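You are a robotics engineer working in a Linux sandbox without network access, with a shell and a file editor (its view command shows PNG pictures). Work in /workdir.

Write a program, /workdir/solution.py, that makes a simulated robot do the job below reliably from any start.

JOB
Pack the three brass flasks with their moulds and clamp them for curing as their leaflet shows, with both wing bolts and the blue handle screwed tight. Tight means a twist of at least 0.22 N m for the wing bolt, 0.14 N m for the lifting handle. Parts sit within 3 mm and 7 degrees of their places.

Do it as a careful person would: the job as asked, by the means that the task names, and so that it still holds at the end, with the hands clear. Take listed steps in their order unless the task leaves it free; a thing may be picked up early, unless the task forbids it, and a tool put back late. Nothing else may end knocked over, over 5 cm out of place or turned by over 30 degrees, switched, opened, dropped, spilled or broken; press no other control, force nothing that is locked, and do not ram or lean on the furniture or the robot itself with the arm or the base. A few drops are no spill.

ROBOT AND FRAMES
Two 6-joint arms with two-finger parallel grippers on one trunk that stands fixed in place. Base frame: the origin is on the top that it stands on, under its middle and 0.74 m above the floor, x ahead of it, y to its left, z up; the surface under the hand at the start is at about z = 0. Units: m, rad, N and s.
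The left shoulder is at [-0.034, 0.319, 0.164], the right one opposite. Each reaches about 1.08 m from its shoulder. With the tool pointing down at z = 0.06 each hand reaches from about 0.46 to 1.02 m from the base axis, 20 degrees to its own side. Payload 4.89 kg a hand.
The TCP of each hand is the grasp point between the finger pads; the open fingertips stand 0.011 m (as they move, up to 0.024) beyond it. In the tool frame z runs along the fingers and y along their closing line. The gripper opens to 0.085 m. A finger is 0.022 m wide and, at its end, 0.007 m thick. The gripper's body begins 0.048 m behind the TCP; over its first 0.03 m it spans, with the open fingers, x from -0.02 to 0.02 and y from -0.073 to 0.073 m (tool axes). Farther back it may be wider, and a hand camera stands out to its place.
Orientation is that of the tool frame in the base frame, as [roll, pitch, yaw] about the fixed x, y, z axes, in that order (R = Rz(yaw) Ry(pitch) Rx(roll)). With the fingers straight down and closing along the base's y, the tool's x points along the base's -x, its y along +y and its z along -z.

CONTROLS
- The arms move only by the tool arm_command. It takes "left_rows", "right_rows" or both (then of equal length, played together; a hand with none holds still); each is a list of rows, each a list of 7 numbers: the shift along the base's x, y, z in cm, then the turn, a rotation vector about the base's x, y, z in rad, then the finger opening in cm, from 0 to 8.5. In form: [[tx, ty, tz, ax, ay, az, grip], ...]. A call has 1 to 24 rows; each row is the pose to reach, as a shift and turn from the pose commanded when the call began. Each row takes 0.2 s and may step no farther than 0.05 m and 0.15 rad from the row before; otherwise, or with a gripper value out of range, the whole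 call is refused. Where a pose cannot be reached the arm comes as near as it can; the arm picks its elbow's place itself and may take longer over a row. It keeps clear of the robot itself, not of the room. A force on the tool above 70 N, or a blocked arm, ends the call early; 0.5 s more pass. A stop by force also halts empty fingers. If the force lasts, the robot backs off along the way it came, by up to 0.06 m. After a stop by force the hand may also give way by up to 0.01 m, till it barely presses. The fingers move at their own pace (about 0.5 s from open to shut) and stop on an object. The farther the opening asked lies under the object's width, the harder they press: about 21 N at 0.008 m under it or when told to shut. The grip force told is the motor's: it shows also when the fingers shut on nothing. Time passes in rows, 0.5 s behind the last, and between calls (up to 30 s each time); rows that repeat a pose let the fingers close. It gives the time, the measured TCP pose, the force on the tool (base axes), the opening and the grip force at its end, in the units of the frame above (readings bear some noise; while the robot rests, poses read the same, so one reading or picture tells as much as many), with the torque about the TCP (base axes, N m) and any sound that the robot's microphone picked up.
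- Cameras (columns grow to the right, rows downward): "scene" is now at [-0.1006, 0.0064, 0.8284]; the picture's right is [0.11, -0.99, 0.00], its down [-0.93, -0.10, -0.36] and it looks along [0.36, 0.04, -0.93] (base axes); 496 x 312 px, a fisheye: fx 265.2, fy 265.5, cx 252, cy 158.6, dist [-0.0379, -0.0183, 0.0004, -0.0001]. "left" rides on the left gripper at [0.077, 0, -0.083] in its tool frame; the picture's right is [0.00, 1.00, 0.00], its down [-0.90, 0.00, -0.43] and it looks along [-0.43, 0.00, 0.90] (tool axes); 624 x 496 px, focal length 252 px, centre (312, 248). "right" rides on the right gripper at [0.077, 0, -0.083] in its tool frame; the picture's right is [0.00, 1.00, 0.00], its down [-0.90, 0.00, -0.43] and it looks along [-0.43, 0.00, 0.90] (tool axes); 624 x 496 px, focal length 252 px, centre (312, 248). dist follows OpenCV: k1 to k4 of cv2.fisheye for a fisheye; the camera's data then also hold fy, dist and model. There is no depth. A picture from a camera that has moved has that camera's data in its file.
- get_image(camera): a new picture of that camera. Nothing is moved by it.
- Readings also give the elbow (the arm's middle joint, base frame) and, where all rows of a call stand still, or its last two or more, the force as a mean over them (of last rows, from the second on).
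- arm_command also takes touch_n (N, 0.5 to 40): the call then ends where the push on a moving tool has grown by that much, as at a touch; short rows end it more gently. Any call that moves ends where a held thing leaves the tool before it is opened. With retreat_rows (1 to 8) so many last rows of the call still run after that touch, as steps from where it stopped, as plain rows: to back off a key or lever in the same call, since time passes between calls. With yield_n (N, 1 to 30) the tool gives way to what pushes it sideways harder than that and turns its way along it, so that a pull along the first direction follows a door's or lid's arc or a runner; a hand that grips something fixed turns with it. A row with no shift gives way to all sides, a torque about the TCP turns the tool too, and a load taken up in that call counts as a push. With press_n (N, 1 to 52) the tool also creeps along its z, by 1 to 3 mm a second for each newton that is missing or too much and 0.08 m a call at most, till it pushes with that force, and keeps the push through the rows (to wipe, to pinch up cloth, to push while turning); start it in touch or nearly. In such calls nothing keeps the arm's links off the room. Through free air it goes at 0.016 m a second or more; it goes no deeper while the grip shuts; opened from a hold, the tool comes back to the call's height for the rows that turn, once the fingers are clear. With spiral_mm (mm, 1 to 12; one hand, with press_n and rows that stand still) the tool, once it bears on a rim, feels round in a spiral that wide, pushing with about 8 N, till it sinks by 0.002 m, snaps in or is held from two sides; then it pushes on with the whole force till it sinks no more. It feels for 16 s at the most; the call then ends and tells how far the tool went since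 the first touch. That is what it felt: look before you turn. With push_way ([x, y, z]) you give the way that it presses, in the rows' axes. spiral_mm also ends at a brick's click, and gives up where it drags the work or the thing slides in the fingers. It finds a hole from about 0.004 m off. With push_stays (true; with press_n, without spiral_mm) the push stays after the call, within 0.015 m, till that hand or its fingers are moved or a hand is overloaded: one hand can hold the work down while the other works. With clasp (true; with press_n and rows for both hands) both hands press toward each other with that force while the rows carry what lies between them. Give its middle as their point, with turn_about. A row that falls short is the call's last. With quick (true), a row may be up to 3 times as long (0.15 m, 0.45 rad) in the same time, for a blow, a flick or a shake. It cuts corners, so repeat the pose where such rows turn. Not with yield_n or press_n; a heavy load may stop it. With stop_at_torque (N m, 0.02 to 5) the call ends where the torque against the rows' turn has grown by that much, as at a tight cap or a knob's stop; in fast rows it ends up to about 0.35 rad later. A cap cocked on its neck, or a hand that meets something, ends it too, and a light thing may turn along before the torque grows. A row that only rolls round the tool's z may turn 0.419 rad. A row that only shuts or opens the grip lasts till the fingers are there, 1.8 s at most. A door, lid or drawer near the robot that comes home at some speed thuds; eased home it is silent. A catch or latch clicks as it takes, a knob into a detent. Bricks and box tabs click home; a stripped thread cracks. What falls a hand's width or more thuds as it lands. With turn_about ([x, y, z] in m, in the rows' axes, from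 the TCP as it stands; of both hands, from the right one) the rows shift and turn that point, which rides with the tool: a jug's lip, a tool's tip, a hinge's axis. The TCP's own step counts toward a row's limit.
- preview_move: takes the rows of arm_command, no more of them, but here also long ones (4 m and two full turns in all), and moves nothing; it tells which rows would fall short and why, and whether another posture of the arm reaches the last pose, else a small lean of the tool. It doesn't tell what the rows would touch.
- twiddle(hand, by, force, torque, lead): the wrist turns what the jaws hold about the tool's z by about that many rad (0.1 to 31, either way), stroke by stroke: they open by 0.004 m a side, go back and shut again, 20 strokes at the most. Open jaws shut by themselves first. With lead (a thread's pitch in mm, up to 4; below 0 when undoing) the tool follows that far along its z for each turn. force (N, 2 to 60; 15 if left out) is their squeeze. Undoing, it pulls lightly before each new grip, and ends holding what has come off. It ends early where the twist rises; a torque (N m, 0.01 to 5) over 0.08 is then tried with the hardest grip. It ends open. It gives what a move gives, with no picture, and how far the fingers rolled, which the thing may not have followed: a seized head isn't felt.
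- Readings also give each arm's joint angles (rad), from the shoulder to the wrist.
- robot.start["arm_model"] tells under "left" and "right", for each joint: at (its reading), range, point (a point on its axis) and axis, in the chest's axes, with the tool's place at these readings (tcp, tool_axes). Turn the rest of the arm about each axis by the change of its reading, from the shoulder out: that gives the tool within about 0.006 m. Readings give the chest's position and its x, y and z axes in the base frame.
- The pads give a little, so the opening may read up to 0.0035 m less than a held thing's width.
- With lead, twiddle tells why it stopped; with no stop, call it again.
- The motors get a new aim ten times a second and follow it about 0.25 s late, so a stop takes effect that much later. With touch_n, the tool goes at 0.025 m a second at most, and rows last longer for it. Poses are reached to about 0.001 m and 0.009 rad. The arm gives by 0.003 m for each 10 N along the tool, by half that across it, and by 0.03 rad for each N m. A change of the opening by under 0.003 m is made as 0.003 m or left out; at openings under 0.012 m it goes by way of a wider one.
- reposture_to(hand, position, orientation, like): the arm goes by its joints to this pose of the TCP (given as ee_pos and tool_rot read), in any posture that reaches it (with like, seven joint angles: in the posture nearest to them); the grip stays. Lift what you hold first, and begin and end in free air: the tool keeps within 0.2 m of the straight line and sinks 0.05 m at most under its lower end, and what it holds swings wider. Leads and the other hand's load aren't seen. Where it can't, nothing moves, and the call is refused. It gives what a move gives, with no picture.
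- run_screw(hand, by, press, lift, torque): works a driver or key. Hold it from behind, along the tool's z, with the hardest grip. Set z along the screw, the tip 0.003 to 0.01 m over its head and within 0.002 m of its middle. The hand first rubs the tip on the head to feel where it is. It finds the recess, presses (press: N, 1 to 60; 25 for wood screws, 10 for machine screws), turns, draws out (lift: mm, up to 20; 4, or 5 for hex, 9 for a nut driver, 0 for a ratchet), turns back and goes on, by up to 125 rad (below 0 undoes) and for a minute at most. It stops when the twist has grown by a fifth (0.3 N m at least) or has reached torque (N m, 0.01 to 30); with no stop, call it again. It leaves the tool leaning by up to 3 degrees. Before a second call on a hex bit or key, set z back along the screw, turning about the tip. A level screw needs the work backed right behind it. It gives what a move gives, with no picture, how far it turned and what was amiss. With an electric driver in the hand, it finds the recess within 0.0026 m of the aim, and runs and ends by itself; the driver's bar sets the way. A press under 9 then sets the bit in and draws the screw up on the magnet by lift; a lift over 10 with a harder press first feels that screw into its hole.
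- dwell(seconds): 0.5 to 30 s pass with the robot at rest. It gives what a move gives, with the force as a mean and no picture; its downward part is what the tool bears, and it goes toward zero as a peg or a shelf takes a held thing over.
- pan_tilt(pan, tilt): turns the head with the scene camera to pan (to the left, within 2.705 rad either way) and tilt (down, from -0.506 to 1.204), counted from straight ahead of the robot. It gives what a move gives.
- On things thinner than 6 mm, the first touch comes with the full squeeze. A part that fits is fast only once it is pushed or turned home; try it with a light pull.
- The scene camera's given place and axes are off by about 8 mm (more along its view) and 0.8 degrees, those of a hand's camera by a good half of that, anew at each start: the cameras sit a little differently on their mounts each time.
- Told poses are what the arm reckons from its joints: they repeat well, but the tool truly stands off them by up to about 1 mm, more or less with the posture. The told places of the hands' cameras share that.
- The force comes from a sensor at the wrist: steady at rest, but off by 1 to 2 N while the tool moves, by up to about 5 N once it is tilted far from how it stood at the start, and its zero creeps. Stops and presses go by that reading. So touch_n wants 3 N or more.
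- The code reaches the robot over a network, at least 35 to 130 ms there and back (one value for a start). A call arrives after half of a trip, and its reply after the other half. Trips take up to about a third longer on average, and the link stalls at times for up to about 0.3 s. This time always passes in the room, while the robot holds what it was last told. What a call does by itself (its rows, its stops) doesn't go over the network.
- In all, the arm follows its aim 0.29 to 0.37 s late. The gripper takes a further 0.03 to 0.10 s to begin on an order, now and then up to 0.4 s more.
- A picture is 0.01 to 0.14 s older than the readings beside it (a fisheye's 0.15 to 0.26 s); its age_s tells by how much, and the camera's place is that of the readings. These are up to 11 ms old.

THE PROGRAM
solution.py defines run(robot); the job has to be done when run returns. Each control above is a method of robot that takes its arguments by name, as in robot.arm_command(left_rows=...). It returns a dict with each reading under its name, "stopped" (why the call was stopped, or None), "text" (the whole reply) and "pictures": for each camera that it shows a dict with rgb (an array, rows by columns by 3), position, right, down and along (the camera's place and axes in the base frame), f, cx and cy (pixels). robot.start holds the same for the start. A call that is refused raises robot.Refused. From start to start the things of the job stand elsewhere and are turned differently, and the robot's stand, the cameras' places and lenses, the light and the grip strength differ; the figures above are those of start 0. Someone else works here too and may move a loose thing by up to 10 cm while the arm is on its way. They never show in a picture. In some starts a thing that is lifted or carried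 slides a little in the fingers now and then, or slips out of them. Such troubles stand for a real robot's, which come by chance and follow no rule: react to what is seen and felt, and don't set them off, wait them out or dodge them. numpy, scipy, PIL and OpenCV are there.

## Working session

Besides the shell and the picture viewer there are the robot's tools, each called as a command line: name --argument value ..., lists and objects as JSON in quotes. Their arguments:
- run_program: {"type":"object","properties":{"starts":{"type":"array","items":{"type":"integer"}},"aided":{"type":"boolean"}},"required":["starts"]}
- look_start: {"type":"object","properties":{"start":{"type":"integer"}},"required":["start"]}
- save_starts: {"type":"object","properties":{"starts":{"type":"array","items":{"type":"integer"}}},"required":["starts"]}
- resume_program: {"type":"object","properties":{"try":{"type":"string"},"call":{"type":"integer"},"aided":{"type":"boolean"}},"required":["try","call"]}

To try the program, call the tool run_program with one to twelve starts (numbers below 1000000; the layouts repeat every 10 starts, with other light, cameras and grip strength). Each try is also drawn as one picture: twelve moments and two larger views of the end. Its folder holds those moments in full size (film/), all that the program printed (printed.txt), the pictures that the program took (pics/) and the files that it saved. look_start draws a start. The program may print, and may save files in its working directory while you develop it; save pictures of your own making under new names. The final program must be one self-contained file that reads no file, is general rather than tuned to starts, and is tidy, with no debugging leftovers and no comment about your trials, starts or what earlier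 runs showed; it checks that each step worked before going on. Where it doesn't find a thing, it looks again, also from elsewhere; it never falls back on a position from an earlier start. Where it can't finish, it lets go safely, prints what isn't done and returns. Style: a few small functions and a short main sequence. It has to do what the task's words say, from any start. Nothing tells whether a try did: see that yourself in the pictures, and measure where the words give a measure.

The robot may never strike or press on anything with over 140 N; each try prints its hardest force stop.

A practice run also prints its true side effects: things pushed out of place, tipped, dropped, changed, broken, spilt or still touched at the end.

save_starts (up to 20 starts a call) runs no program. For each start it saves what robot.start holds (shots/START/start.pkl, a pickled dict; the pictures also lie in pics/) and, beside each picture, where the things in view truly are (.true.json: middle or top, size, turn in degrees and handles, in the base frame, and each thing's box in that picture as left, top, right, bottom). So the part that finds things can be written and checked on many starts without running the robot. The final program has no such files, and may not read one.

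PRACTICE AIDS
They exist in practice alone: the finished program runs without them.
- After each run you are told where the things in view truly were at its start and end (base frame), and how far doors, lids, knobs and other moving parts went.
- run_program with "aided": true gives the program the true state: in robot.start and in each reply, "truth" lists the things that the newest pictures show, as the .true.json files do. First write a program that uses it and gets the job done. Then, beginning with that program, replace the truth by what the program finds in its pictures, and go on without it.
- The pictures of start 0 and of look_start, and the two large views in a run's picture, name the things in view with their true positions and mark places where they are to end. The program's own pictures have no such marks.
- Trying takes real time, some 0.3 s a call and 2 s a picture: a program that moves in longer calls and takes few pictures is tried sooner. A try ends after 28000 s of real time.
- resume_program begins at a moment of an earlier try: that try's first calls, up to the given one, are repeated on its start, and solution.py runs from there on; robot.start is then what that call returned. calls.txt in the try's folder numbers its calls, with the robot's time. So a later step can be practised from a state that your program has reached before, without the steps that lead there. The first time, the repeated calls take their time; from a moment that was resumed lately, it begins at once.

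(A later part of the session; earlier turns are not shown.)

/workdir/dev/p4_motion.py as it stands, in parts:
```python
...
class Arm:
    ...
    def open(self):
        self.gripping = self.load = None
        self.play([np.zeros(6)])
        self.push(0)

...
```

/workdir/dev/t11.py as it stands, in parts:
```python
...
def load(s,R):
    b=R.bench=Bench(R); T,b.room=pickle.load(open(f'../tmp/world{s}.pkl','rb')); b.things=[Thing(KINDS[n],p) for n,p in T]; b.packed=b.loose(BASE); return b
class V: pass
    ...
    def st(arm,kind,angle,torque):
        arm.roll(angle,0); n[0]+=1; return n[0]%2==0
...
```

run_program --starts '[0,1,2,3,4,5,6,7,8,9]' --aided true

```text
start 0: the program ran to its end; ended at 775 s after 441 calls; force stops 0; side effects: none; picture: runs/022_start0/film.png
truly, at the start (base frame, m): flask clamp base middle [0.289, -0.143, 0.031], turned -95.0 degrees; lower flask half middle [0.129, -0.122, 0.015], turned -56.0 degrees; bridge mould middle [0.326, 0.129, 0.013], turned -81.0 degrees; upper flask half middle [0.178, -0.299, 0.009], turned -56.0 degrees; flask lid middle [0.228, -0.459, 0.006], turned -81.0 degrees; lower flask half middle [0.349, 0.005, 0.015], turned -83.0 degrees; bridge mould middle [0.407, 0.123, 0.013], turned -104.0 degrees; upper flask half middle [0.281, -0.317, 0.009], turned -99.0 degrees; flask lid middle [0.355, -0.468, 0.006], turned -68.0 degrees; lower flask half middle [0.419, -0.003, 0.015], turned -90.0 degrees; bridge mould middle [0.163, 0.111, 0.013], turned -114.0 degrees; upper flask half middle [0.495, -0.095, 0.009], turned -83.0 degrees; flask lid middle [0.457, -0.214, 0.006], turned -79.0 degrees; pressure plate middle [0.376, -0.156, 0.01], turned -96.0 degrees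; clamp spring middle [0.478, 0.027, 0.013], turned -68.0 degrees; clamp spring middle [0.479, 0.126, 0.013], turned -75.0 degrees
truly, at the end (base frame, m): flask clamp base middle [0.289, -0.143, 0.031], turned -95.0 degrees; lower flask half middle [0.29, -0.144, 0.069], turned -95.0 degrees; upper flask half middle [0.289, -0.144, 0.039], turned -95.0 degrees; flask lid middle [0.289, -0.143, 0.051], turned -95.0 degrees; lower flask half middle [0.289, -0.143, 0.112], turned -95.0 degrees; upper flask half middle [0.289, -0.143, 0.125], turned -95.0 degrees; flask lid middle [0.289, -0.143, 0.094], turned -95.0 degrees; lower flask half middle [0.289, -0.144, 0.026], turned -95.0 degrees; upper flask half middle [0.29, -0.143, 0.082], turned -95.0 degrees; flask lid middle [0.289, -0.142, 0.137], turned -95.0 degrees; pressure plate middle [0.375, -0.157, 0.01], turned -96.0 degrees; clamp spring middle [0.478, 0.027, 0.013], turned -68.0 degrees; clamp spring middle [0.479, 0.126, 0.013], turned -75.0 degrees; bolt rack middle [0.467, -0.371, 0.017], turned -101.0 degrees; flask clamp leaflet middle [0.636, -0.059, 0.133], turned -90.0 degrees; incisal pin middle [0.475, 0.181, 0.064], turned -90.0 degrees
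Looking again: the left arm fell short.
Looking again: the base is not where it should be.
Looking again: the base is not where it should be.
Looking again: the base is not where it should be.
Looking again: the base is not where it should be.
Looking again: the base is not where it should be.
Looking again: the base is not where it should be.
Stopped: too many mishaps in one step. Not in place: pressure plate, handle, spring, spring, wing bolt, wing bolt. In place but not tight: nothing.

start 1: the program ran to its end; ended at 9 s after 4 calls; force stops 0; side effects: none; picture: runs/022_start1/film.png
truly, at the start (base frame, m): flask clamp base middle [0.268, -0.152, 0.031], turned -92.0 degrees; lower flask half middle [0.18, -0.043, 0.015], turned -93.0 degrees; bridge mould middle [0.329, 0.103, 0.013], turned -98.0 degrees; upper flask half middle [0.142, -0.266, 0.009], turned -108.0 degrees; flask lid middle [0.242, -0.438, 0.006], turned -111.0 degrees; lower flask half middle [0.266, -0.003, 0.015], turned -78.0 degrees; bridge mould middle [0.403, 0.129, 0.013], turned -107.0 degrees; upper flask half middle [0.347, -0.329, 0.009], turned -98.0 degrees; flask lid middle [0.367, -0.461, 0.006], turned -75.0 degrees; lower flask half middle [0.394, 0.005, 0.015], turned -86.0 degrees; bridge mould middle [0.164, 0.087, 0.013], turned -69.0 degrees; upper flask half middle [0.462, -0.081, 0.009], turned -89.0 degrees; flask lid middle [0.465, -0.217, 0.006], turned -77.0 degrees; pressure plate middle [0.364, -0.148, 0.01], turned -97.0 degrees; clamp spring middle [0.473, 0.013, 0.013], turned -81.0 degrees; clamp spring middle [0.494, 0.081, 0.013], turned -112.0 degrees
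truly, at the end (base frame, m): flask clamp base middle [0.268, -0.152, 0.031], turned -92.0 degrees; lower flask half middle [0.18, -0.043, 0.015], turned -93.0 degrees; bridge mould middle [0.329, 0.103, 0.013], turned -98.0 degrees; upper flask half middle [0.142, -0.266, 0.009], turned -108.0 degrees; flask lid middle [0.242, -0.438, 0.006], turned -111.0 degrees; lower flask half middle [0.266, -0.003, 0.015], turned -78.0 degrees; bridge mould middle [0.403, 0.129, 0.013], turned -107.0 degrees; upper flask half middle [0.347, -0.329, 0.009], turned -98.0 degrees; flask lid middle [0.367, -0.461, 0.006], turned -75.0 degrees; lower flask half middle [0.394, 0.005, 0.015], turned -86.0 degrees; bridge mould middle [0.164, 0.087, 0.013], turned -69.0 degrees; upper flask half middle [0.462, -0.081, 0.009], turned -89.0 degrees; flask lid middle [0.465, -0.217, 0.006], turned -77.0 degrees; pressure plate middle [0.364, -0.148, 0.01], turned -97.0 degrees; clamp spring middle [0.473, 0.013, 0.013], turned -81.0 degrees; clamp spring middle [0.494, 0.081, 0.013], turned -112.0 degrees
Stopped: stopped in row 14 (right hand): the arm was blocked; the commanded pose is now the measured one. Not in place: pressure plate, handle, yellow mould, blue mould, pink mould, lower half, upper half, lid, lower half, upper half, lid, lower half, upper half, lid, spring, spring, wing bolt, wing bolt. In place but not tight: nothing.

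start 2: the program ran to its end; ended at 1157 s after 779 calls; force stops 0; side effects: none; picture: runs/022_start2/film.png
truly, at the start (base frame, m): flask clamp base middle [0.254, -0.151, 0.031], turned -108.0 degrees; lower flask half middle [0.24, 0.003, 0.015], turned -110.0 degrees; bridge mould middle [0.344, 0.12, 0.013], turned -96.0 degrees; upper flask half middle [0.251, -0.294, 0.009], turned -88.0 degrees; flask lid middle [0.141, -0.298, 0.006], turned -113.0 degrees; lower flask half middle [0.343, 0.007, 0.015], turned -92.0 degrees; bridge mould middle [0.408, 0.122, 0.013], turned -74.0 degrees; upper flask half middle [0.331, -0.321, 0.009], turned -102.0 degrees; flask lid middle [0.227, -0.454, 0.006], turned -119.0 degrees; lower flask half middle [0.408, -0.005, 0.015], turned -89.0 degrees; bridge mould middle [0.147, 0.037, 0.013], turned -100.0 degrees; upper flask half middle [0.477, -0.086, 0.009], turned -91.0 degrees; flask lid middle [0.472, -0.234, 0.006], turned -92.0 degrees; pressure plate middle [0.41, -0.198, 0.01], turned -89.0 degrees; clamp spring middle [0.413, -0.088, 0.013], turned -83.0 degrees; clamp spring middle [0.483, 0.072, 0.013], turned -71.0 degrees
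truly, at the end (base frame, m): flask clamp base middle [0.255, -0.151, 0.031], turned -107.0 degrees; lower flask half middle [0.257, -0.154, 0.112], turned -108.0 degrees; upper flask half middle [0.256, -0.152, 0.039], turned -108.0 degrees; flask lid middle [0.257, -0.152, 0.051], turned -108.0 degrees; lower flask half middle [0.256, -0.152, 0.026], turned -108.0 degrees; upper flask half middle [0.257, -0.153, 0.125], turned -108.0 degrees; flask lid middle [0.256, -0.153, 0.137], turned -107.0 degrees; lower flask half middle [0.257, -0.153, 0.069], turned -108.0 degrees; upper flask half middle [0.257, -0.154, 0.082], turned -108.0 degrees; flask lid middle [0.256, -0.153, 0.094], turned -107.0 degrees; pressure plate middle [0.256, -0.151, 0.151], turned -107.0 degrees; clamp spring middle [0.273, -0.094, 0.168], turned -71.0 degrees; clamp spring middle [0.238, -0.208, 0.168], turned -57.0 degrees; wing bolt middle [0.273, -0.093, 0.127], turned -115.0 degrees; wing bolt middle [0.238, -0.208, 0.128], turned -60.0 degrees; lifting handle middle [0.256, -0.151, 0.177], turned -106.0 degrees
Done.

start 3: the program ran to its end; ended at 343 s after 203 calls; force stops 0; side effects: fk mould2 is still touched; picture: runs/022_start3/film.png
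truly, at the start (base frame, m): flask clamp base middle [0.286, -0.16, 0.031], turned -92.0 degrees; lower flask half middle [0.192, -0.033, 0.015], turned -111.0 degrees; bridge mould middle [0.341, 0.121, 0.013], turned -77.0 degrees; upper flask half middle [0.129, -0.171, 0.009], turned -87.0 degrees; flask lid middle [0.229, -0.435, 0.006], turned -83.0 degrees; lower flask half middle [0.276, -0.011, 0.015], turned -83.0 degrees; bridge mould middle [0.409, 0.107, 0.013], turned -101.0 degrees; upper flask half middle [0.367, -0.319, 0.009], turned -57.0 degrees; flask lid middle [0.33, -0.446, 0.006], turned -75.0 degrees; lower flask half middle [0.389, 0.003, 0.015], turned -93.0 degrees; bridge mould middle [0.237, 0.145, 0.013], turned -74.0 degrees; upper flask half middle [0.487, -0.098, 0.009], turned -90.0 degrees; flask lid middle [0.486, -0.222, 0.006], turned -91.0 degrees; pressure plate middle [0.409, -0.17, 0.01], turned -87.0 degrees; clamp spring middle [0.454, -0.014, 0.013], turned -90.0 degrees; clamp spring middle [0.453, 0.031, 0.013], turned -82.0 degrees
truly, at the end (base frame, m): flask clamp base middle [0.286, -0.16, 0.031], turned -92.0 degrees; lower flask half middle [0.287, -0.161, 0.069], turned -92.0 degrees; upper flask half middle [0.287, -0.161, 0.082], turned -92.0 degrees; flask lid middle [0.287, -0.16, 0.051], turned -92.0 degrees; lower flask half middle [0.287, -0.16, 0.026], turned -92.0 degrees; upper flask half middle [0.287, -0.16, 0.039], turned -92.0 degrees; flask lid middle [0.287, -0.161, 0.094], turned -92.0 degrees; lower flask half middle [0.286, -0.16, 0.112], turned -92.0 degrees; bridge mould middle [0.285, -0.16, 0.176], turned -92.0 degrees; upper flask half middle [0.487, -0.098, 0.009], turned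 -90.0 degrees; flask lid middle [0.486, -0.222, 0.006], turned -91.0 degrees; pressure plate middle [0.409, -0.17, 0.01], turned -87.0 degrees; clamp spring middle [0.453, 0.031, 0.013], turned -82.0 degrees; wing bolt middle [0.48, -0.324, 0.081], turned -14.0 degrees; wing bolt middle [0.456, -0.425, 0.081], turned -14.0 degrees; lifting handle middle [0.469, -0.374, 0.056], turned -104.0 degrees
Looking again: the pink mould does not go into its place.
Looking again: the left arm finds no free way.
Looking again: the left arm finds no free way.
Looking again: the left arm finds no free way.
Looking again: the left arm finds no free way.
Looking again: the left arm finds no free way.
Stopped: too many mishaps in one step. Not in place: pressure plate, handle, pink mould, upper half, lid, spring, spring, wing bolt, wing bolt. In place but not tight: nothing.

start 4: the program ran to its end; ended at 421 s after 247 calls; force stops 0; side effects: fk plate is still touched; picture: runs/022_start4/film.png
truly, at the start (base frame, m): flask clamp base middle [0.258, -0.157, 0.031], turned -91.0 degrees; lower flask half middle [0.161, -0.101, 0.015], turned -90.0 degrees; bridge mould middle [0.439, 0.028, 0.013], turned -80.0 degrees; upper flask half middle [0.185, -0.312, 0.009], turned -84.0 degrees; flask lid middle [0.261, -0.456, 0.006], turned -97.0 degrees; lower flask half middle [0.253, 0.006, 0.015], turned -88.0 degrees; bridge mould middle [0.409, 0.109, 0.013], turned -89.0 degrees; upper flask half middle [0.334, -0.312, 0.009], turned -91.0 degrees; flask lid middle [0.345, -0.451, 0.006], turned -92.0 degrees; lower flask half middle [0.365, 0.004, 0.015], turned -99.0 degrees; bridge mould middle [0.168, 0.08, 0.013], turned -96.0 degrees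; upper flask half middle [0.46, -0.119, 0.009], turned -88.0 degrees; flask lid middle [0.483, -0.229, 0.006], turned -90.0 degrees; pressure plate middle [0.384, -0.153, 0.01], turned -96.0 degrees; clamp spring middle [0.446, -0.035, 0.013], turned -92.0 degrees; clamp spring middle [0.462, 0.133, 0.013], turned -78.0 degrees
truly, at the end (base frame, m): flask clamp base middle [0.258, -0.157, 0.031], turned -91.0 degrees; lower flask half middle [0.258, -0.158, 0.112], turned -91.0 degrees; upper flask half middle [0.257, -0.157, 0.039], turned -91.0 degrees; lower flask half middle [0.258, -0.157, 0.026], turned -91.0 degrees; upper flask half middle [0.258, -0.158, 0.125], turned -91.0 degrees; flask lid middle [0.258, -0.157, 0.051], turned -91.0 degrees; lower flask half middle [0.258, -0.157, 0.069], turned -92.0 degrees; upper flask half middle [0.258, -0.158, 0.082], turned -92.0 degrees; flask lid middle [0.258, -0.158, 0.137], turned -91.0 degrees; pressure plate middle [0.293, -0.166, 0.206], turned -103.0 degrees; clamp spring middle [0.446, -0.035, 0.013], turned -92.0 degrees; clamp spring middle [0.462, 0.133, 0.013], turned -78.0 degrees; wing bolt middle [0.413, -0.37, 0.081], turned 38.0 degrees; wing bolt middle [0.477, -0.451, 0.081], turned 38.0 degrees; lifting handle middle [0.445, -0.409, 0.056], turned -52.0 degrees; bolt rack middle [0.445, -0.409, 0.017], turned -52.0 degrees
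Looking again: the pressure plate does not go into its place.
Looking again: the left arm finds no free way.
Looking again: the left arm finds no free way.
Looking again: the left arm finds no free way.
Looking again: the left arm finds no free way.
Looking again: the left arm finds no free way.
Stopped: too many mishaps in one step. Not in place: pressure plate, handle, spring, spring, wing bolt, wing bolt. In place but not tight: nothing.

start 5: the program ran to its end; ended at 932 s after 561 calls; force stops 0; side effects: none; picture: runs/022_start5/film.png
truly, at the start (base frame, m): flask clamp base middle [0.265, -0.161, 0.031], turned -86.0 degrees; lower flask half middle [0.207, -0.016, 0.015], turned -77.0 degrees; bridge mould middle [0.313, 0.092, 0.013], turned -88.0 degrees; upper flask half middle [0.23, -0.306, 0.009], turned -92.0 degrees; flask lid middle [0.136, -0.303, 0.006], turned -98.0 degrees; lower flask half middle [0.32, -0.007, 0.015], turned -90.0 degrees; bridge mould middle [0.388, 0.135, 0.013], turned -91.0 degrees; upper flask half middle [0.319, -0.31, 0.009], turned -104.0 degrees; flask lid middle [0.295, -0.427, 0.006], turned -57.0 degrees; lower flask half middle [0.393, 0.005, 0.015], turned -99.0 degrees; bridge mould middle [0.127, -0.008, 0.013], turned -118.0 degrees; upper flask half middle [0.466, -0.072, 0.009], turned -86.0 degrees; flask lid middle [0.457, -0.212, 0.006], turned -98.0 degrees; pressure plate middle [0.361, -0.15, 0.01], turned -74.0 degrees; clamp spring middle [0.472, 0.028, 0.013], turned -88.0 degrees; clamp spring middle [0.467, 0.128, 0.013], turned -101.0 degrees
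truly, at the end (base frame, m): flask clamp base middle [0.265, -0.161, 0.031], turned -86.0 degrees; lower flask half middle [0.265, -0.161, 0.069], turned -86.0 degrees; upper flask half middle [0.265, -0.161, 0.082], turned -86.0 degrees; lower flask half middle [0.265, -0.162, 0.112], turned -86.0 degrees; upper flask half middle [0.265, -0.161, 0.039], turned -87.0 degrees; flask lid middle [0.265, -0.161, 0.137], turned -86.0 degrees; lower flask half middle [0.265, -0.162, 0.026], turned -87.0 degrees; upper flask half middle [0.265, -0.161, 0.125], turned -86.0 degrees; flask lid middle [0.265, -0.161, 0.094], turned -86.0 degrees; pressure plate middle [0.361, -0.149, 0.01], turned -74.0 degrees; clamp spring middle [0.472, 0.028, 0.013], turned -88.0 degrees; clamp spring middle [0.467, 0.128, 0.013], turned -101.0 degrees; wing bolt middle [0.42, -0.317, 0.081], turned 33.0 degrees; wing bolt middle [0.478, -0.404, 0.081], turned 33.0 degrees; lifting handle middle [0.45, -0.359, 0.056], turned -56.0 degrees; bolt rack middle [0.45, -0.359, 0.017], turned -56.0 degrees
Looking again: the lid has shifted in the fingers.
Looking again: the blue mould is not between the fingers.
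Looking again: the pink mould does not go into its place.
Looking again: the pink mould is not between the fingers.
Looking again: the upper half is not between the fingers.
Looking again: the base is not where it should be.
Looking again: the base is not where it should be.
Looking again: the base is not where it should be.
Looking again: the base is not where it should be.
Looking again: the base is not where it should be.
Looking again: the base is not where it should be.
Stopped: too many mishaps in one step. Not in place: pressure plate, handle, spring, spring, wing bolt, wing bolt. In place but not tight: nothing.

start 6: the program ran to its end; ended at 1082 s after 632 calls; force stops 0; side effects: none; picture: runs/022_start6/film.png
truly, at the start (base frame, m): flask clamp base middle [0.286, -0.361, 0.031], turned -80.0 degrees; lower flask half middle [0.18, -0.294, 0.015], turned -97.0 degrees; bridge mould middle [0.325, -0.092, 0.013], turned -106.0 degrees; upper flask half middle [0.192, -0.491, 0.009], turned -86.0 degrees; flask lid middle [0.18, -0.648, 0.006], turned -74.0 degrees; lower flask half middle [0.281, -0.205, 0.015], turned -104.0 degrees; bridge mould middle [0.442, -0.088, 0.013], turned -96.0 degrees; upper flask half middle [0.277, -0.511, 0.009], turned -84.0 degrees; flask lid middle [0.308, -0.626, 0.006], turned -101.0 degrees; lower flask half middle [0.384, -0.199, 0.015], turned -88.0 degrees; bridge mould middle [0.15, -0.17, 0.013], turned -109.0 degrees; upper flask half middle [0.473, -0.291, 0.009], turned -90.0 degrees; flask lid middle [0.488, -0.413, 0.006], turned -84.0 degrees; pressure plate middle [0.399, -0.361, 0.01], turned -87.0 degrees; clamp spring middle [0.476, -0.209, 0.013], turned -98.0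 degrees; clamp spring middle [0.467, -0.163, 0.013], turned -82.0 degrees
truly, at the end (base frame, m): flask clamp base middle [0.286, -0.361, 0.031], turned -80.0 degrees; lower flask half middle [0.286, -0.361, 0.069], turned -79.0 degrees; upper flask half middle [0.192, -0.491, 0.009], turned -86.0 degrees; flask lid middle [0.286, -0.361, 0.051], turned -79.0 degrees; lower flask half middle [0.287, -0.362, 0.026], turned -80.0 degrees; upper flask half middle [0.287, -0.362, 0.039], turned -80.0 degrees; flask lid middle [0.285, -0.362, 0.094], turned -79.0 degrees; lower flask half middle [0.285, -0.361, 0.112], turned -79.0 degrees; bridge mould middle [0.155, -0.158, 0.013], turned -109.0 degrees; upper flask half middle [0.285, -0.361, 0.082], turned -79.0 degrees; flask lid middle [0.488, -0.413, 0.006], turned -84.0 degrees; pressure plate middle [0.399, -0.361, 0.01], turned -87.0 degrees; clamp spring middle [0.476, -0.209, 0.013], turned -98.0 degrees; clamp spring middle [0.467, -0.163, 0.013], turned -82.0 degrees; wing bolt middle [0.467, -0.508, 0.081], turned -22.0 degrees; wing bolt middle [0.428, -0.604, 0.081], turned -22.0 degrees
Looking again: the upper half is not where it should be.
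Looking again: the blue mould does not go into its place.
Looking again: the blue mould does not go into its place.
Looking again: the left arm fell short.
Looking again: the pink mould does not go into its place.
Looking again: the pink mould does not go into its place.
Looking again: the pink mould does not go into its place.
Looking again: the pink mould does not go into its place.
Looking again: the pink mould does not go into its place.
Stopped: too many mishaps in one step. Not in place: pressure plate, handle, pink mould, upper half, lid, spring, spring, wing bolt, wing bolt. In place but not tight: nothing.

start 7: the program ran to its end; ended at 419 s after 199 calls; force stops 0; side effects: none; picture: runs/022_start7/film.png
truly, at the start (base frame, m): flask clamp base middle [0.297, -0.155, 0.031], turned -77.0 degrees; lower flask half middle [0.118, -0.056, 0.015], turned -64.0 degrees; bridge mould middle [0.364, 0.131, 0.013], turned -87.0 degrees; upper flask half middle [0.175, -0.325, 0.009], turned -119.0 degrees; flask lid middle [0.209, -0.465, 0.006], turned -109.0 degrees; lower flask half middle [0.327, 0.001, 0.015], turned -113.0 degrees; bridge mould middle [0.433, 0.114, 0.013], turned -95.0 degrees; upper flask half middle [0.307, -0.313, 0.009], turned -84.0 degrees; flask lid middle [0.317, -0.428, 0.006], turned -108.0 degrees; lower flask half middle [0.415, -0.004, 0.015], turned -88.0 degrees; bridge mould middle [0.206, 0.126, 0.013], turned -73.0 degrees; upper flask half middle [0.475, -0.109, 0.009], turned -89.0 degrees; flask lid middle [0.465, -0.226, 0.006], turned -93.0 degrees; pressure plate middle [0.398, -0.194, 0.01], turned -95.0 degrees; clamp spring middle [0.48, -0.018, 0.013], turned -124.0 degrees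; clamp spring middle [0.479, 0.035, 0.013], turned -86.0 degrees
truly, at the end (base frame, m): flask clamp base middle [0.297, -0.155, 0.031], turned -77.0 degrees; lower flask half middle [0.297, -0.154, 0.026], turned -78.0 degrees; bridge mould middle [0.298, -0.154, 0.031], turned -78.0 degrees; upper flask half middle [0.297, -0.154, 0.039], turned -78.0 degrees; flask lid middle [0.209, -0.465, 0.006], turned -109.0 degrees; lower flask half middle [0.327, 0.001, 0.015], turned -113.0 degrees; bridge mould middle [0.433, 0.114, 0.013], turned -95.0 degrees; upper flask half middle [0.307, -0.313, 0.009], turned -84.0 degrees; flask lid middle [0.317, -0.428, 0.006], turned -108.0 degrees; lower flask half middle [0.415, -0.004, 0.015], turned -88.0 degrees; bridge mould middle [0.206, 0.126, 0.013], turned -73.0 degrees; upper flask half middle [0.475, -0.109, 0.009], turned -89.0 degrees; flask lid middle [0.465, -0.226, 0.006], turned -93.0 degrees; pressure plate middle [0.398, -0.194, 0.01], turned -95.0 degrees; clamp spring middle [0.48, -0.018, 0.013], turned -124.0 degrees; clamp spring middle [0.479, 0.035, 0.013], turned -86.0 degrees
Looking again: the left arm fell short.
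Looking again: the left arm fell short.
Looking again: the left arm fell short.
Looking again: the left arm fell short.
Looking again: the right arm fell short.
Looking again: the right arm fell short.
Stopped: too many mishaps in one step. Not in place: pressure plate, handle, blue mould, pink mould, lid, lower half, upper half, lid, lower half, upper half, lid, spring, spring, wing bolt, wing bolt. In place but not tight: nothing.

start 8: the program ran to its end; ended at 442 s after 229 calls; force stops 0; side effects: none; picture: runs/022_start8/film.png
truly, at the start (base frame, m): flask clamp base middle [0.312, -0.159, 0.031], turned -91.0 degrees; lower flask half middle [0.142, -0.046, 0.015], turned -100.0 degrees; bridge mould middle [0.419, 0.046, 0.013], turned -84.0 degrees; upper flask half middle [0.191, -0.273, 0.009], turned -60.0 degrees; flask lid middle [0.266, -0.429, 0.006], turned -92.0 degrees; lower flask half middle [0.22, -0.022, 0.015], turned -99.0 degrees; bridge mould middle [0.41, 0.134, 0.013], turned -77.0 degrees; upper flask half middle [0.325, -0.297, 0.009], turned -86.0 degrees; flask lid middle [0.405, -0.405, 0.006], turned -98.0 degrees; lower flask half middle [0.396, -0.05, 0.015], turned -89.0 degrees; bridge mould middle [0.22, 0.085, 0.013], turned -68.0 degrees; upper flask half middle [0.472, -0.063, 0.009], turned -87.0 degrees; flask lid middle [0.48, -0.214, 0.006], turned -82.0 degrees; pressure plate middle [0.4, -0.188, 0.01], turned -96.0 degrees; clamp spring middle [0.501, 0.013, 0.013], turned -79.0 degrees; clamp spring middle [0.488, 0.099, 0.013], turned -100.0 degrees
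truly, at the end (base frame, m): flask clamp base middle [0.312, -0.159, 0.031], turned -91.0 degrees; lower flask half middle [0.312, -0.159, 0.026], turned -91.0 degrees; upper flask half middle [0.312, -0.159, 0.039], turned -91.0 degrees; flask lid middle [0.312, -0.16, 0.051], turned -92.0 degrees; lower flask half middle [0.312, -0.16, 0.069], turned -92.0 degrees; bridge mould middle [0.34, -0.003, 0.013], turned -98.0 degrees; upper flask half middle [0.325, -0.297, 0.009], turned -86.0 degrees; flask lid middle [0.376, -0.362, 0.006], turned -96.0 degrees; lower flask half middle [0.396, -0.05, 0.015], turned -89.0 degrees; bridge mould middle [0.22, 0.085, 0.013], turned -68.0 degrees; upper flask half middle [0.472, -0.063, 0.009], turned -87.0 degrees; flask lid middle [0.48, -0.214, 0.006], turned -82.0 degrees; pressure plate middle [0.4, -0.188, 0.01], turned -96.0 degrees; clamp spring middle [0.501, 0.013, 0.013], turned -79.0 degrees; wing bolt middle [0.495, -0.318, 0.081], turned -10.0 degrees; wing bolt middle [0.476, -0.42, 0.081], turned -10.0 degrees
Looking again: the lid is not between the fingers.
Looking again: the blue mould is not between the fingers.
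Looking again: the blue mould is not where it should be.
Looking again: the blue mould is not where it should be.
Looking again: the blue mould is not where it should be.
Looking again: the blue mould is not where it should be.
Looking again: the blue mould is not where it should be.
Stopped: too many mishaps in one step. Not in place: pressure plate, handle, blue mould, pink mould, upper half, lid, lower half, upper half, lid, spring, spring, wing bolt, wing bolt. In place but not tight: nothing.

start 9: the program ran to its end; ended at 834 s after 514 calls; force stops 0; side effects: none; picture: runs/022_start9/film.png
truly, at the start (base frame, m): flask clamp base middle [0.263, -0.154, 0.031], turned -100.0 degrees; lower flask half middle [0.142, -0.019, 0.015], turned -98.0 degrees; bridge mould middle [0.311, 0.116, 0.013], turned -80.0 degrees; upper flask half middle [0.198, -0.314, 0.009], turned -103.0 degrees; flask lid middle [0.216, -0.447, 0.006], turned -114.0 degrees; lower flask half middle [0.278, 0.0, 0.015], turned -77.0 degrees; bridge mould middle [0.42, 0.116, 0.013], turned -102.0 degrees; upper flask half middle [0.309, -0.311, 0.009], turned -91.0 degrees; flask lid middle [0.313, -0.44, 0.006], turned -99.0 degrees; lower flask half middle [0.383, 0.0, 0.015], turned -78.0 degrees; bridge mould middle [0.184, 0.111, 0.013], turned -57.0 degrees; upper flask half middle [0.471, -0.157, 0.009], turned -96.0 degrees; flask lid middle [0.491, -0.278, 0.006], turned -87.0 degrees; pressure plate middle [0.4, -0.143, 0.01], turned -84.0 degrees; clamp spring middle [0.511, -0.065, 0.013], turned -83.0 degrees; clamp spring middle [0.453, -0.031, 0.013], turned -62.0 degrees
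truly, at the end (base frame, m): flask clamp base middle [0.263, -0.154, 0.031], turned -100.0 degrees; lower flask half middle [0.263, -0.155, 0.026], turned -100.0 degrees; upper flask half middle [0.263, -0.155, 0.039], turned -100.0 degrees; flask lid middle [0.264, -0.155, 0.051], turned -100.0 degrees; lower flask half middle [0.264, -0.155, 0.069], turned -100.0 degrees; upper flask half middle [0.263, -0.155, 0.082], turned -100.0 degrees; lower flask half middle [0.262, -0.156, 0.112], turned -99.0 degrees; bridge mould middle [0.193, 0.095, 0.013], turned -60.0 degrees; upper flask half middle [0.471, -0.157, 0.009], turned -96.0 degrees; flask lid middle [0.491, -0.278, 0.006], turned -87.0 degrees; pressure plate middle [0.4, -0.143, 0.01], turned -84.0 degrees; clamp spring middle [0.511, -0.065, 0.013], turned -83.0 degrees; clamp spring middle [0.453, -0.031, 0.013], turned -62.0 degrees; wing bolt middle [0.398, -0.368, 0.081], turned 6.0 degrees; wing bolt middle [0.409, -0.472, 0.081], turned 6.0 degrees; lifting handle middle [0.405, -0.419, 0.056], turned -84.0 degrees
Looking again: the lower half is not where it should be.
Looking again: the pink mould does not go into its place.
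Looking again: the pink mould does not go into its place.
Looking again: the pink mould does not go into its place.
Looking again: the pink mould does not go into its place.
Looking again: the pink mould does not go into its place.
Looking again: the pink mould does not go into its place.
Stopped: too many mishaps in one step. Not in place: pressure plate, handle, pink mould, upper half, lid, spring, spring, wing bolt, wing bolt. In place but not tight: nothing.
```

```bash
cd /workdir/runs; cat 022_start1/log.txt; cat 022_start1/calls.txt | cut -c1-300; echo; grep -n "play failed\|FAILED\|   !" 022_start0/log.txt 022_start7/log.txt 022_start6/log.txt | cut -c1-330
```

```text
   2    7.0    ! right stopped in row 14 (right hand): the arm was blocked; the commanded pose is now the measured one ['the right forearm leant on something, up to 44 N', 'stops so far: 1'] [-0.1, 0.2, -0.5]
   2    7.0    play failed: stopped in row 14 (right hand): the arm was blocked; the commanded pose is now the measured one miss [-14.1   8.  -64.7  -0.5  -0.3   0.1] F [-0.1  0.2 -0.5] at [ 363.3 -422.3  626.3] q [-0.46, -0.22, 0.96, 0.75, 1.57, -0.46] 
   3    7.8    ! left  ['the right forearm leant on something, up to 13 N', 'stops so far: 1'] [0.1, -1.0, 0.4]
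   4    8.7    ! right  ['the right forearm leant on something, up to 14 N', 'stops so far: 1'] [-0.7, 0.3, -0.4]
   4    8.7 end
1 3.6 s arm_command
2 7.0 s arm_command
3 7.8 s arm_command
4 8.7 s arm_command

022_start0/log.txt:34:  92  198.8    ! left  ["left hand out of reach, approached as far as the arm can: row 1 (row 1: the arm would meet the robot's body; short by 0.015 m and 0.0 rad)"] [-0.7, -0.7, 1.8]
022_start0/log.txt:35:  92  198.8    play failed: the left arm fell short miss [ 0.7  0.3 15.   0.2  0.2 -0. ] F [-0.7 -0.7  1.8] at [ 227.4 -455.2   43.3] q [1.21, 0.95, 1.12, 2.48, 1.48, 2.95] 
022_start0/log.txt:36:  92  198.8 take  lid  FAILED the left arm fell short
022_start0/log.txt:37:  92  198.8 install  lid upper half 15 FAILED the left arm fell short
022_start0/log.txt:138: 270  492.4 refit  base  0.3 FAILED the base is not where it should be
022_start0/log.txt:139: 270  492.4 install  pressure plate lid 9.05 FAILED the base is not where it should be
022_start0/log.txt:145: 303  548.0 refit  base  0.3 FAILED the base is not where it should be
022_start0/log.txt:146: 303  548.0 install  pressure plate lid 9.05 FAILED the base is not where it should be
022_start0/log.txt:152: 335  601.4 refit  base  0.3 FAILED the base is not where it should be
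022_start0/log.txt:153: 335  601.4 install  pressure plate lid 9.05 FAILED the base is not where it should be
022_start0/log.txt:159: 367  654.4 refit  base  0.3 FAILED the base is not where it should be
022_start0/log.txt:160: 367  654.4 install  pressure plate lid 9.05 FAILED the base is not where it should be
022_start0/log.txt:166: 401  710.6 refit  base  0.3 FAILED the base is not where it should be
022_start0/log.txt:167: 401  710.6 install  pressure plate lid 9.05 FAILED the base is not where it should be
022_start0/log.txt:173: 433  763.4 refit  base  0.3 FAILED the base is not where it should be
022_start0/log.txt:174: 433  763.4 install  pressure plate lid 9.05 FAILED the base is not where it should be
022_start7/log.txt:34:  90  187.5    ! left  ["left hand out of reach, approached as far as the arm can: row 1 (row 1: the arm would meet the robot's body; short by 0.02 m and 0.0 rad)"] [-0.8, -0.2, -0.6]
022_start7/log.txt:35:  90  187.5    play failed: the left arm fell short miss [-0.2 -0.5 19.8  0.1 -0.   0.1] F [-0.8 -0.2 -0.6] at [ 215.3 -449.3   48. ] q [1.14, 0.92, 1.21, 2.56, 1.2, -0.68] 
022_start7/log.txt:36:  90  187.5 take  lid  FAILED the left arm fell short
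022_start7/log.txt:37:  90  187.5 install  lid upper half 15 FAILED the left arm fell short
022_start7/log.txt:40: 109  226.5    ! left  ["left hand out of reach, approached as far as the arm can: row 1 (row 1: the arm would meet the robot's body; short by 0.007 m and 0.0 rad)"] [-0.7, -0.3, -0.4]
022_start7/log.txt:41: 109  226.5    play failed: the left arm fell short miss [ 0.6 -0.2  7.4  0.2  0.   0.2] F [-0.7 -0.3 -0.4] at [ 211.9 -459.8   55.7] q [1.15, 0.93, 1.16, 2.52, 1.2, 2.47] 
022_start7/log.txt:42: 109  226.5 take  lid  FAILED the left arm fell short
022_start7/log.txt:43: 109  226.5 install  lid upper half 15 FAILED the left arm fell short
022_start7/log.txt:46: 131  269.1    ! left  ["left hand out of reach, approached as far as the arm can: row 1 (row 1: the arm would meet the robot's body; short by 0.021 m and 0.0 rad)"] [-0.8, -0.2, -0.4]
022_start7/log.txt:47: 131  269.1    play failed: the left arm fell short miss [ 0.1 -0.3 23.5 -0.1  0.   0. ] F [-0.8 -0.2 -0.4] at [ 214.3 -451.2   51.4] q [1.19, 0.98, 0.96, 2.15, 1.39, 2.45] 
022_start7/log.txt:48: 131  269.1 take  lid  FAILED the left arm fell short
022_start7/log.txt:49: 131  269.1 install  lid upper half 15 FAILED the left arm fell short
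022_start7/log.txt:52: 151  310.9    ! left  ["left hand out of reach, approached as far as the arm can: row 1 (row 1: the arm would meet the robot's body; short by 0.021 m and 0.0 rad)"] [-0.4, 0.0, -0.1]
022_start7/log.txt:53: 151  310.9    play failed: the left arm fell short miss [ 0.3 -0.  23.1  0.3  0.1  0. ] F [-0.4  0.  -0.1] at [ 215. -451.   51.] q [1.19, 0.98, 0.95, 2.14, 1.39, -0.69] 
022_start7/log.txt:54: 151  310.9 take  lid  FAILED the left arm fell short
022_start7/log.txt:55: 151  310.9 install  lid upper half 15 FAILED the left arm fell short
022_start7/log.txt:58: 172  358.9    ! right  ["right hand out of reach, approached as far as the arm can: row 1 (row 1: the arm would meet the robot's body; short by 0.02 m and 0.0 rad)"] [-1.1, -0.2, -0.7]
022_start7/log.txt:59: 172  358.9    play failed: the right arm fell short miss [-0.6 -0.3 20.3  0.1  0.  -0. ] F [-1.1 -0.2 -0.7] at [ 214.  -445.9   47. ] q [0.04, -0.18, 2.78, 2.21, 2.33, -1.04] 
022_start7/log.txt:60: 172  358.9 take  lid  FAILED the right arm fell short
022_start7/log.txt:61: 172  358.9 install  lid upper half 15 FAILED the right arm fell short
022_start7/log.txt:64: 197  416.6    ! right  ["right hand out of reach, approached as far as the arm can: row 1 (row 1: the arm would meet the robot's body; short by 0.02 m and 0.0 rad)"] [-0.5, -0.1, -0.7]
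022_start7/log.txt:65: 197  416.6    play failed: the right arm fell short miss [ 0.7  0.2 19.4  0.4  0.1 -0.3] F [-0.5 -0.1 -0.7] at [ 215.4 -445.9   46.1] q [0.04, -0.17, 2.78, 2.22, 2.33, 2.1] 
022_start7/log.txt:66: 197  416.6 take  lid  FAILED the right arm fell short
022_start7/log.txt:67: 197  416.6 install  lid upper half 15 FAILED the right arm fell short
022_start6/log.txt:24:  82  174.2 refit  upper half  FAILED the upper half is not where it should be
022_start6/log.txt:25:  82  174.2 take  upper half  FAILED the upper half is not where it should be
022_start6/log.txt:26:  82  174.2 install  upper half lower half 19 FAILED the upper half is not where it should be
022_start6/log.txt:78: 185  357.8 install  blue mould lower half 7 FAILED the blue mould does not go into its place
022_start6/log.txt:101: 243  452.3 install  blue mould lower half 7 FAILED the blue mould does not go into its place
022_start6/log.txt:144: 336  620.1    ! left  ['left hand out of reach, approached as far as the arm can: row 3 (row 3: joint 3 at its end (1 is at the shoulder); short by 0.005 m and 0.14 rad)'] [0.7, -0.2, 0.5]
022_start6/log.txt:145: 336  620.1    play failed: the left arm fell short miss [-1.3  4.8  1.8 -7.5 -1.5 -0. ] F [ 0.7 -0.2  0.5] at [ 286.2 -367.3  191.8] q [1.14, 1.19, 0.06, 1.02, 1.63, -0.23] 
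022_start6/log.txt:146: 336  620.1 set_down  left  FAILED the left arm fell short
022_start6/log.txt:147: 336  620.1 install  pink mould lower half 7 FAILED the left arm fell short
022_start6/log.txt:170: 393  709.0 install  pink mould lower half 7 FAILED the pink mould does not go into its place
022_start6/log.txt:193: 450  798.5 install  pink mould lower half 7 FAILED the pink mould does not go into its place
022_start6/log.txt:216: 508  889.7 install  pink mould lower half 7 FAILED the pink mould does not go into its place
022_start6/log.txt:239: 566  980.0 install  pink mould lower half 7 FAILED the pink mould does not go into its place
022_start6/log.txt:262: 624 1070.6 install  pink mould lower half 7 FAILED the pink mould does not go into its place
```

View /workdir/runs/022_start1/film.png

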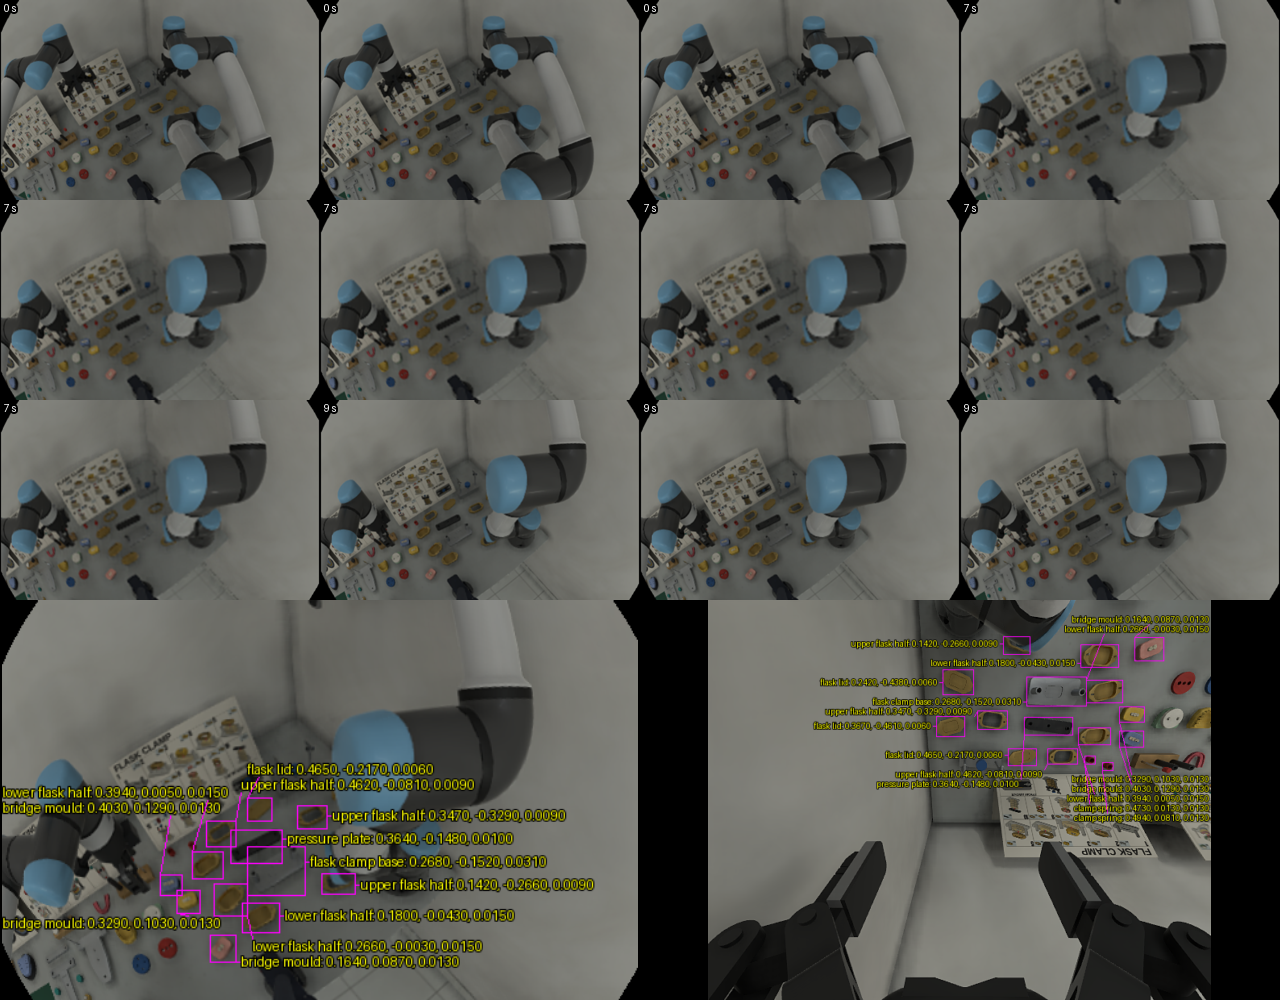

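```bash
cd /workdir; ls shots; cat dev/lib.py | head -50; cat dev/rl.py; python3 - <<'E'
import pickle,glob,numpy as np
np.set_printoptions(precision=3,suppress=True,linewidth=200)
for s in range(10):
    try: st=pickle.load(open(f'/workdir/shots/{s}/start.pkl','rb'))
    except Exception as e: print(s,e); continue
    print(s, st['right_joint angles'], st['right_ee_pos'], st['right_elbow'], '|', st['left_joint angles'], st['left_ee_pos'])
E
```

```text
0
1
2
3
4
5
6
7
8
9
import sys,pickle,json,time,os
sys.path.insert(0,'/workdir')
from dev.tools import gain,grid
for _f in os.environ.get('PARTS','p1_geometry p2_shapes p3_vision').split(): exec(compile(open(f'/workdir/dev/{_f}.py').read(),_f,'exec'))
np.set_printoptions(precision=4,suppress=True,linewidth=200)
def things_of(r): return r['truth']['things'] if isinstance(r['truth'],dict) else r['truth']
def true_things(s):
    seen={}
    for c in ['scene','right','left']:
        for t in json.load(open(f'/workdir/shots/{s}/pics/000_{c}.true.json'))['things']: seen[(t['name'],tuple(t['centre']))]=t
    for _,r in pickle.load(open(f'/workdir/runs/006_start{s}/log.pkl','rb')):
        for t in things_of(r): seen[(t['name'],tuple(t['centre']))]=t
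    return list(seen.values())
def load_views(s,mount,tags=('survey',)):
    return [View(r['pictures']['left'],mount,.085) for t,r in pickle.load(open(f'/workdir/runs/006_start{s}/log.pkl','rb')) if t in tags]
def draw(view,things,scene=(),k=2):
    im=np.clip(np.exp(np.dstack([view.colours[...,0]+view.colours[...,1]/2.4+view.colours[...,2]/3.6,view.colours[...,0]-view.colours[...,2]/1.8,view.colours[...,0]-view.colours[...,1]/2.4+view.colours[...,2]/3.6]))*135-12,0,255).astype('u1')
    im=cv2.resize(im,None,fx=k,fy=k,interpolation=cv2.INTER_CUBIC)
    for t in things:
        ix=visible_edges(view,t,scene)
        if len(ix):
            for u in view.pixels(apply(t.pose,t.kind.points[ix])): 
                x,y=int(round((u[0]+.5)*k-.5)),int(round((u[1]+.5)*k-.5)); im[y:y+2,x:x+2]=(255,0,255)
    return im
from t11 import *
import glob
from PIL import Image
def looks(run):
    L=pickle.load(open(f'../runs/{run}/looks.pkl','rb')); F=sorted(f for f in glob.glob(f'../runs/{run}/pics/*.png') if not os.path.basename(f).startswith('000') and 'scene' not in f)
    F.sort(key=lambda f:int(os.path.basename(f).split('_')[0])); assert len(F)==len(L),(len(F),len(L))
    for l,f in zip(L,F): l['file']=f
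    return {l['call']:l for l in L}
def picture(l):
    p=json.load(open(l['file'][:-3]+'json')); p['rgb']=np.array(Image.open(l['file']).convert('RGB')); return p
def view_of(l):
    v=View(picture(l),l['mount'].copy(),l['opening']); return v
def scene_of(l): return [Thing(KINDS[n],p) for n,p in l['things']]
def held_of(l): return Thing(KINDS[l['load'][0]],l['tool']@l['load'][1])
def d6(a,b): d=offset(a,b); return np.r_[d[:3]*1000,d[3:]/DEG].round(1)
def crop(im,v,p,k,w=150,h=150):
    u=(v.pixels(np.array(p))*k).astype(int); x=np.clip(u[0]-w*k//2,0,im.shape[1]-w*k); y=np.clip(u[1]-h*k//2,0,im.shape[0]-h*k); return im[y:y+h*k,x:x+w*k]
def save(ims,name='../tmp/v.png',cols=3):
    ims=list(ims); ims+=[ims[0]*0]*(-len(ims)%cols); Image.fromarray(np.vstack([np.hstack(ims[i:i+cols]) for i in range(0,len(ims),cols)])).save(name)
0 [-0.332, -0.707, 0.0, 2.164, 1.459, 1.571, -0.332] [0.3059, -0.3629, 0.2894] [-0.198, -0.323, 0.4872] | [0.745, 0.175, 0.0, 1.491, 1.667, 1.573, 0.745] [0.3841, -0.061, 0.3041]
1 [-0.468, -0.801, 0.0, 2.203, 1.396, 1.573, -0.466] [0.2812, -0.3819, 0.2836] [-0.2089, -0.2762, 0.46] | [0.684, 0.099, 0.0, 1.405, 1.504, 1.571, 0.686] [0.3886, -0.021, 0.3708]
2 [-0.323, -0.682, 0.0, 2.053, 1.37, 1.571, -0.323] [0.308, -0.3617, 0.3302] [-0.1919, -0.328, 0.4938] | [0.728, 0.15, 0.0, 1.457, 1.609, 1.569, 0.73] [0.3855, -0.0499, 0.328]
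3 [-0.403, -0.703, 0.0, 1.95, 1.246, 1.569, -0.401] [0.2933, -0.3735, 0.3711] [-0.19, -0.3058, 0.488] | [0.768, 0.202, 0.0, 1.265, 1.468, 1.571, 0.768] [0.3807, -0.076, 0.3783]
4 [-0.403, -0.752, 0.0, 2.161, 1.407, 1.573, -0.403] [0.2927, -0.3739, 0.296] [-0.2051, -0.3001, 0.4739] | [0.681, 0.337, 0.0, 1.182, 1.517, 1.571, 0.679] [0.467, -0.0816, 0.3436]
5 [-0.408, -0.754, 0.0, 2.143, 1.389, 1.573, -0.407] [0.2917, -0.3747, 0.3026] [-0.2042, -0.2979, 0.474] | [0.517, 0.387, 0.0, 1.14, 1.527, 1.571, 0.517] [0.5608, -0.0187, 0.333]
6 [-1.792, -0.658, 0.0, 1.943, 1.288, 1.571, -1.791] [0.143, -0.661, 0.3692] [0.1241, -0.1681, 0.5] | [0.501, 0.367, 0.0, 1.204, 1.571, 1.571, 0.499] [0.561, -0.0066, 0.319]
7 [-0.253, -0.644, 0.0, 2.133, 1.489, 1.571, -0.251] [0.3218, -0.3491, 0.2939] [-0.1851, -0.3499, 0.504] | [0.744, 0.175, 0.0, 1.503, 1.676, 1.571, 0.744] [0.3837, -0.0603, 0.2996]
8 [-0.318, -0.693, 0.0, 2.145, 1.452, 1.571, -0.316] [0.309, -0.3605, 0.2955] [-0.1959, -0.3292, 0.4912] | [0.696, 0.113, 0.0, 1.391, 1.506, 1.571, 0.696] [0.3875, -0.029, 0.3703]
9 [-0.271, -0.658, 0.0, 2.131, 1.478, 1.569, -0.269] [0.3187, -0.3524, 0.2965] [-0.188, -0.344, 0.5009] | [0.649, 0.305, 0.0, 1.36, 1.665, 1.571, 0.649] [0.4712, -0.0606, 0.2905]
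```

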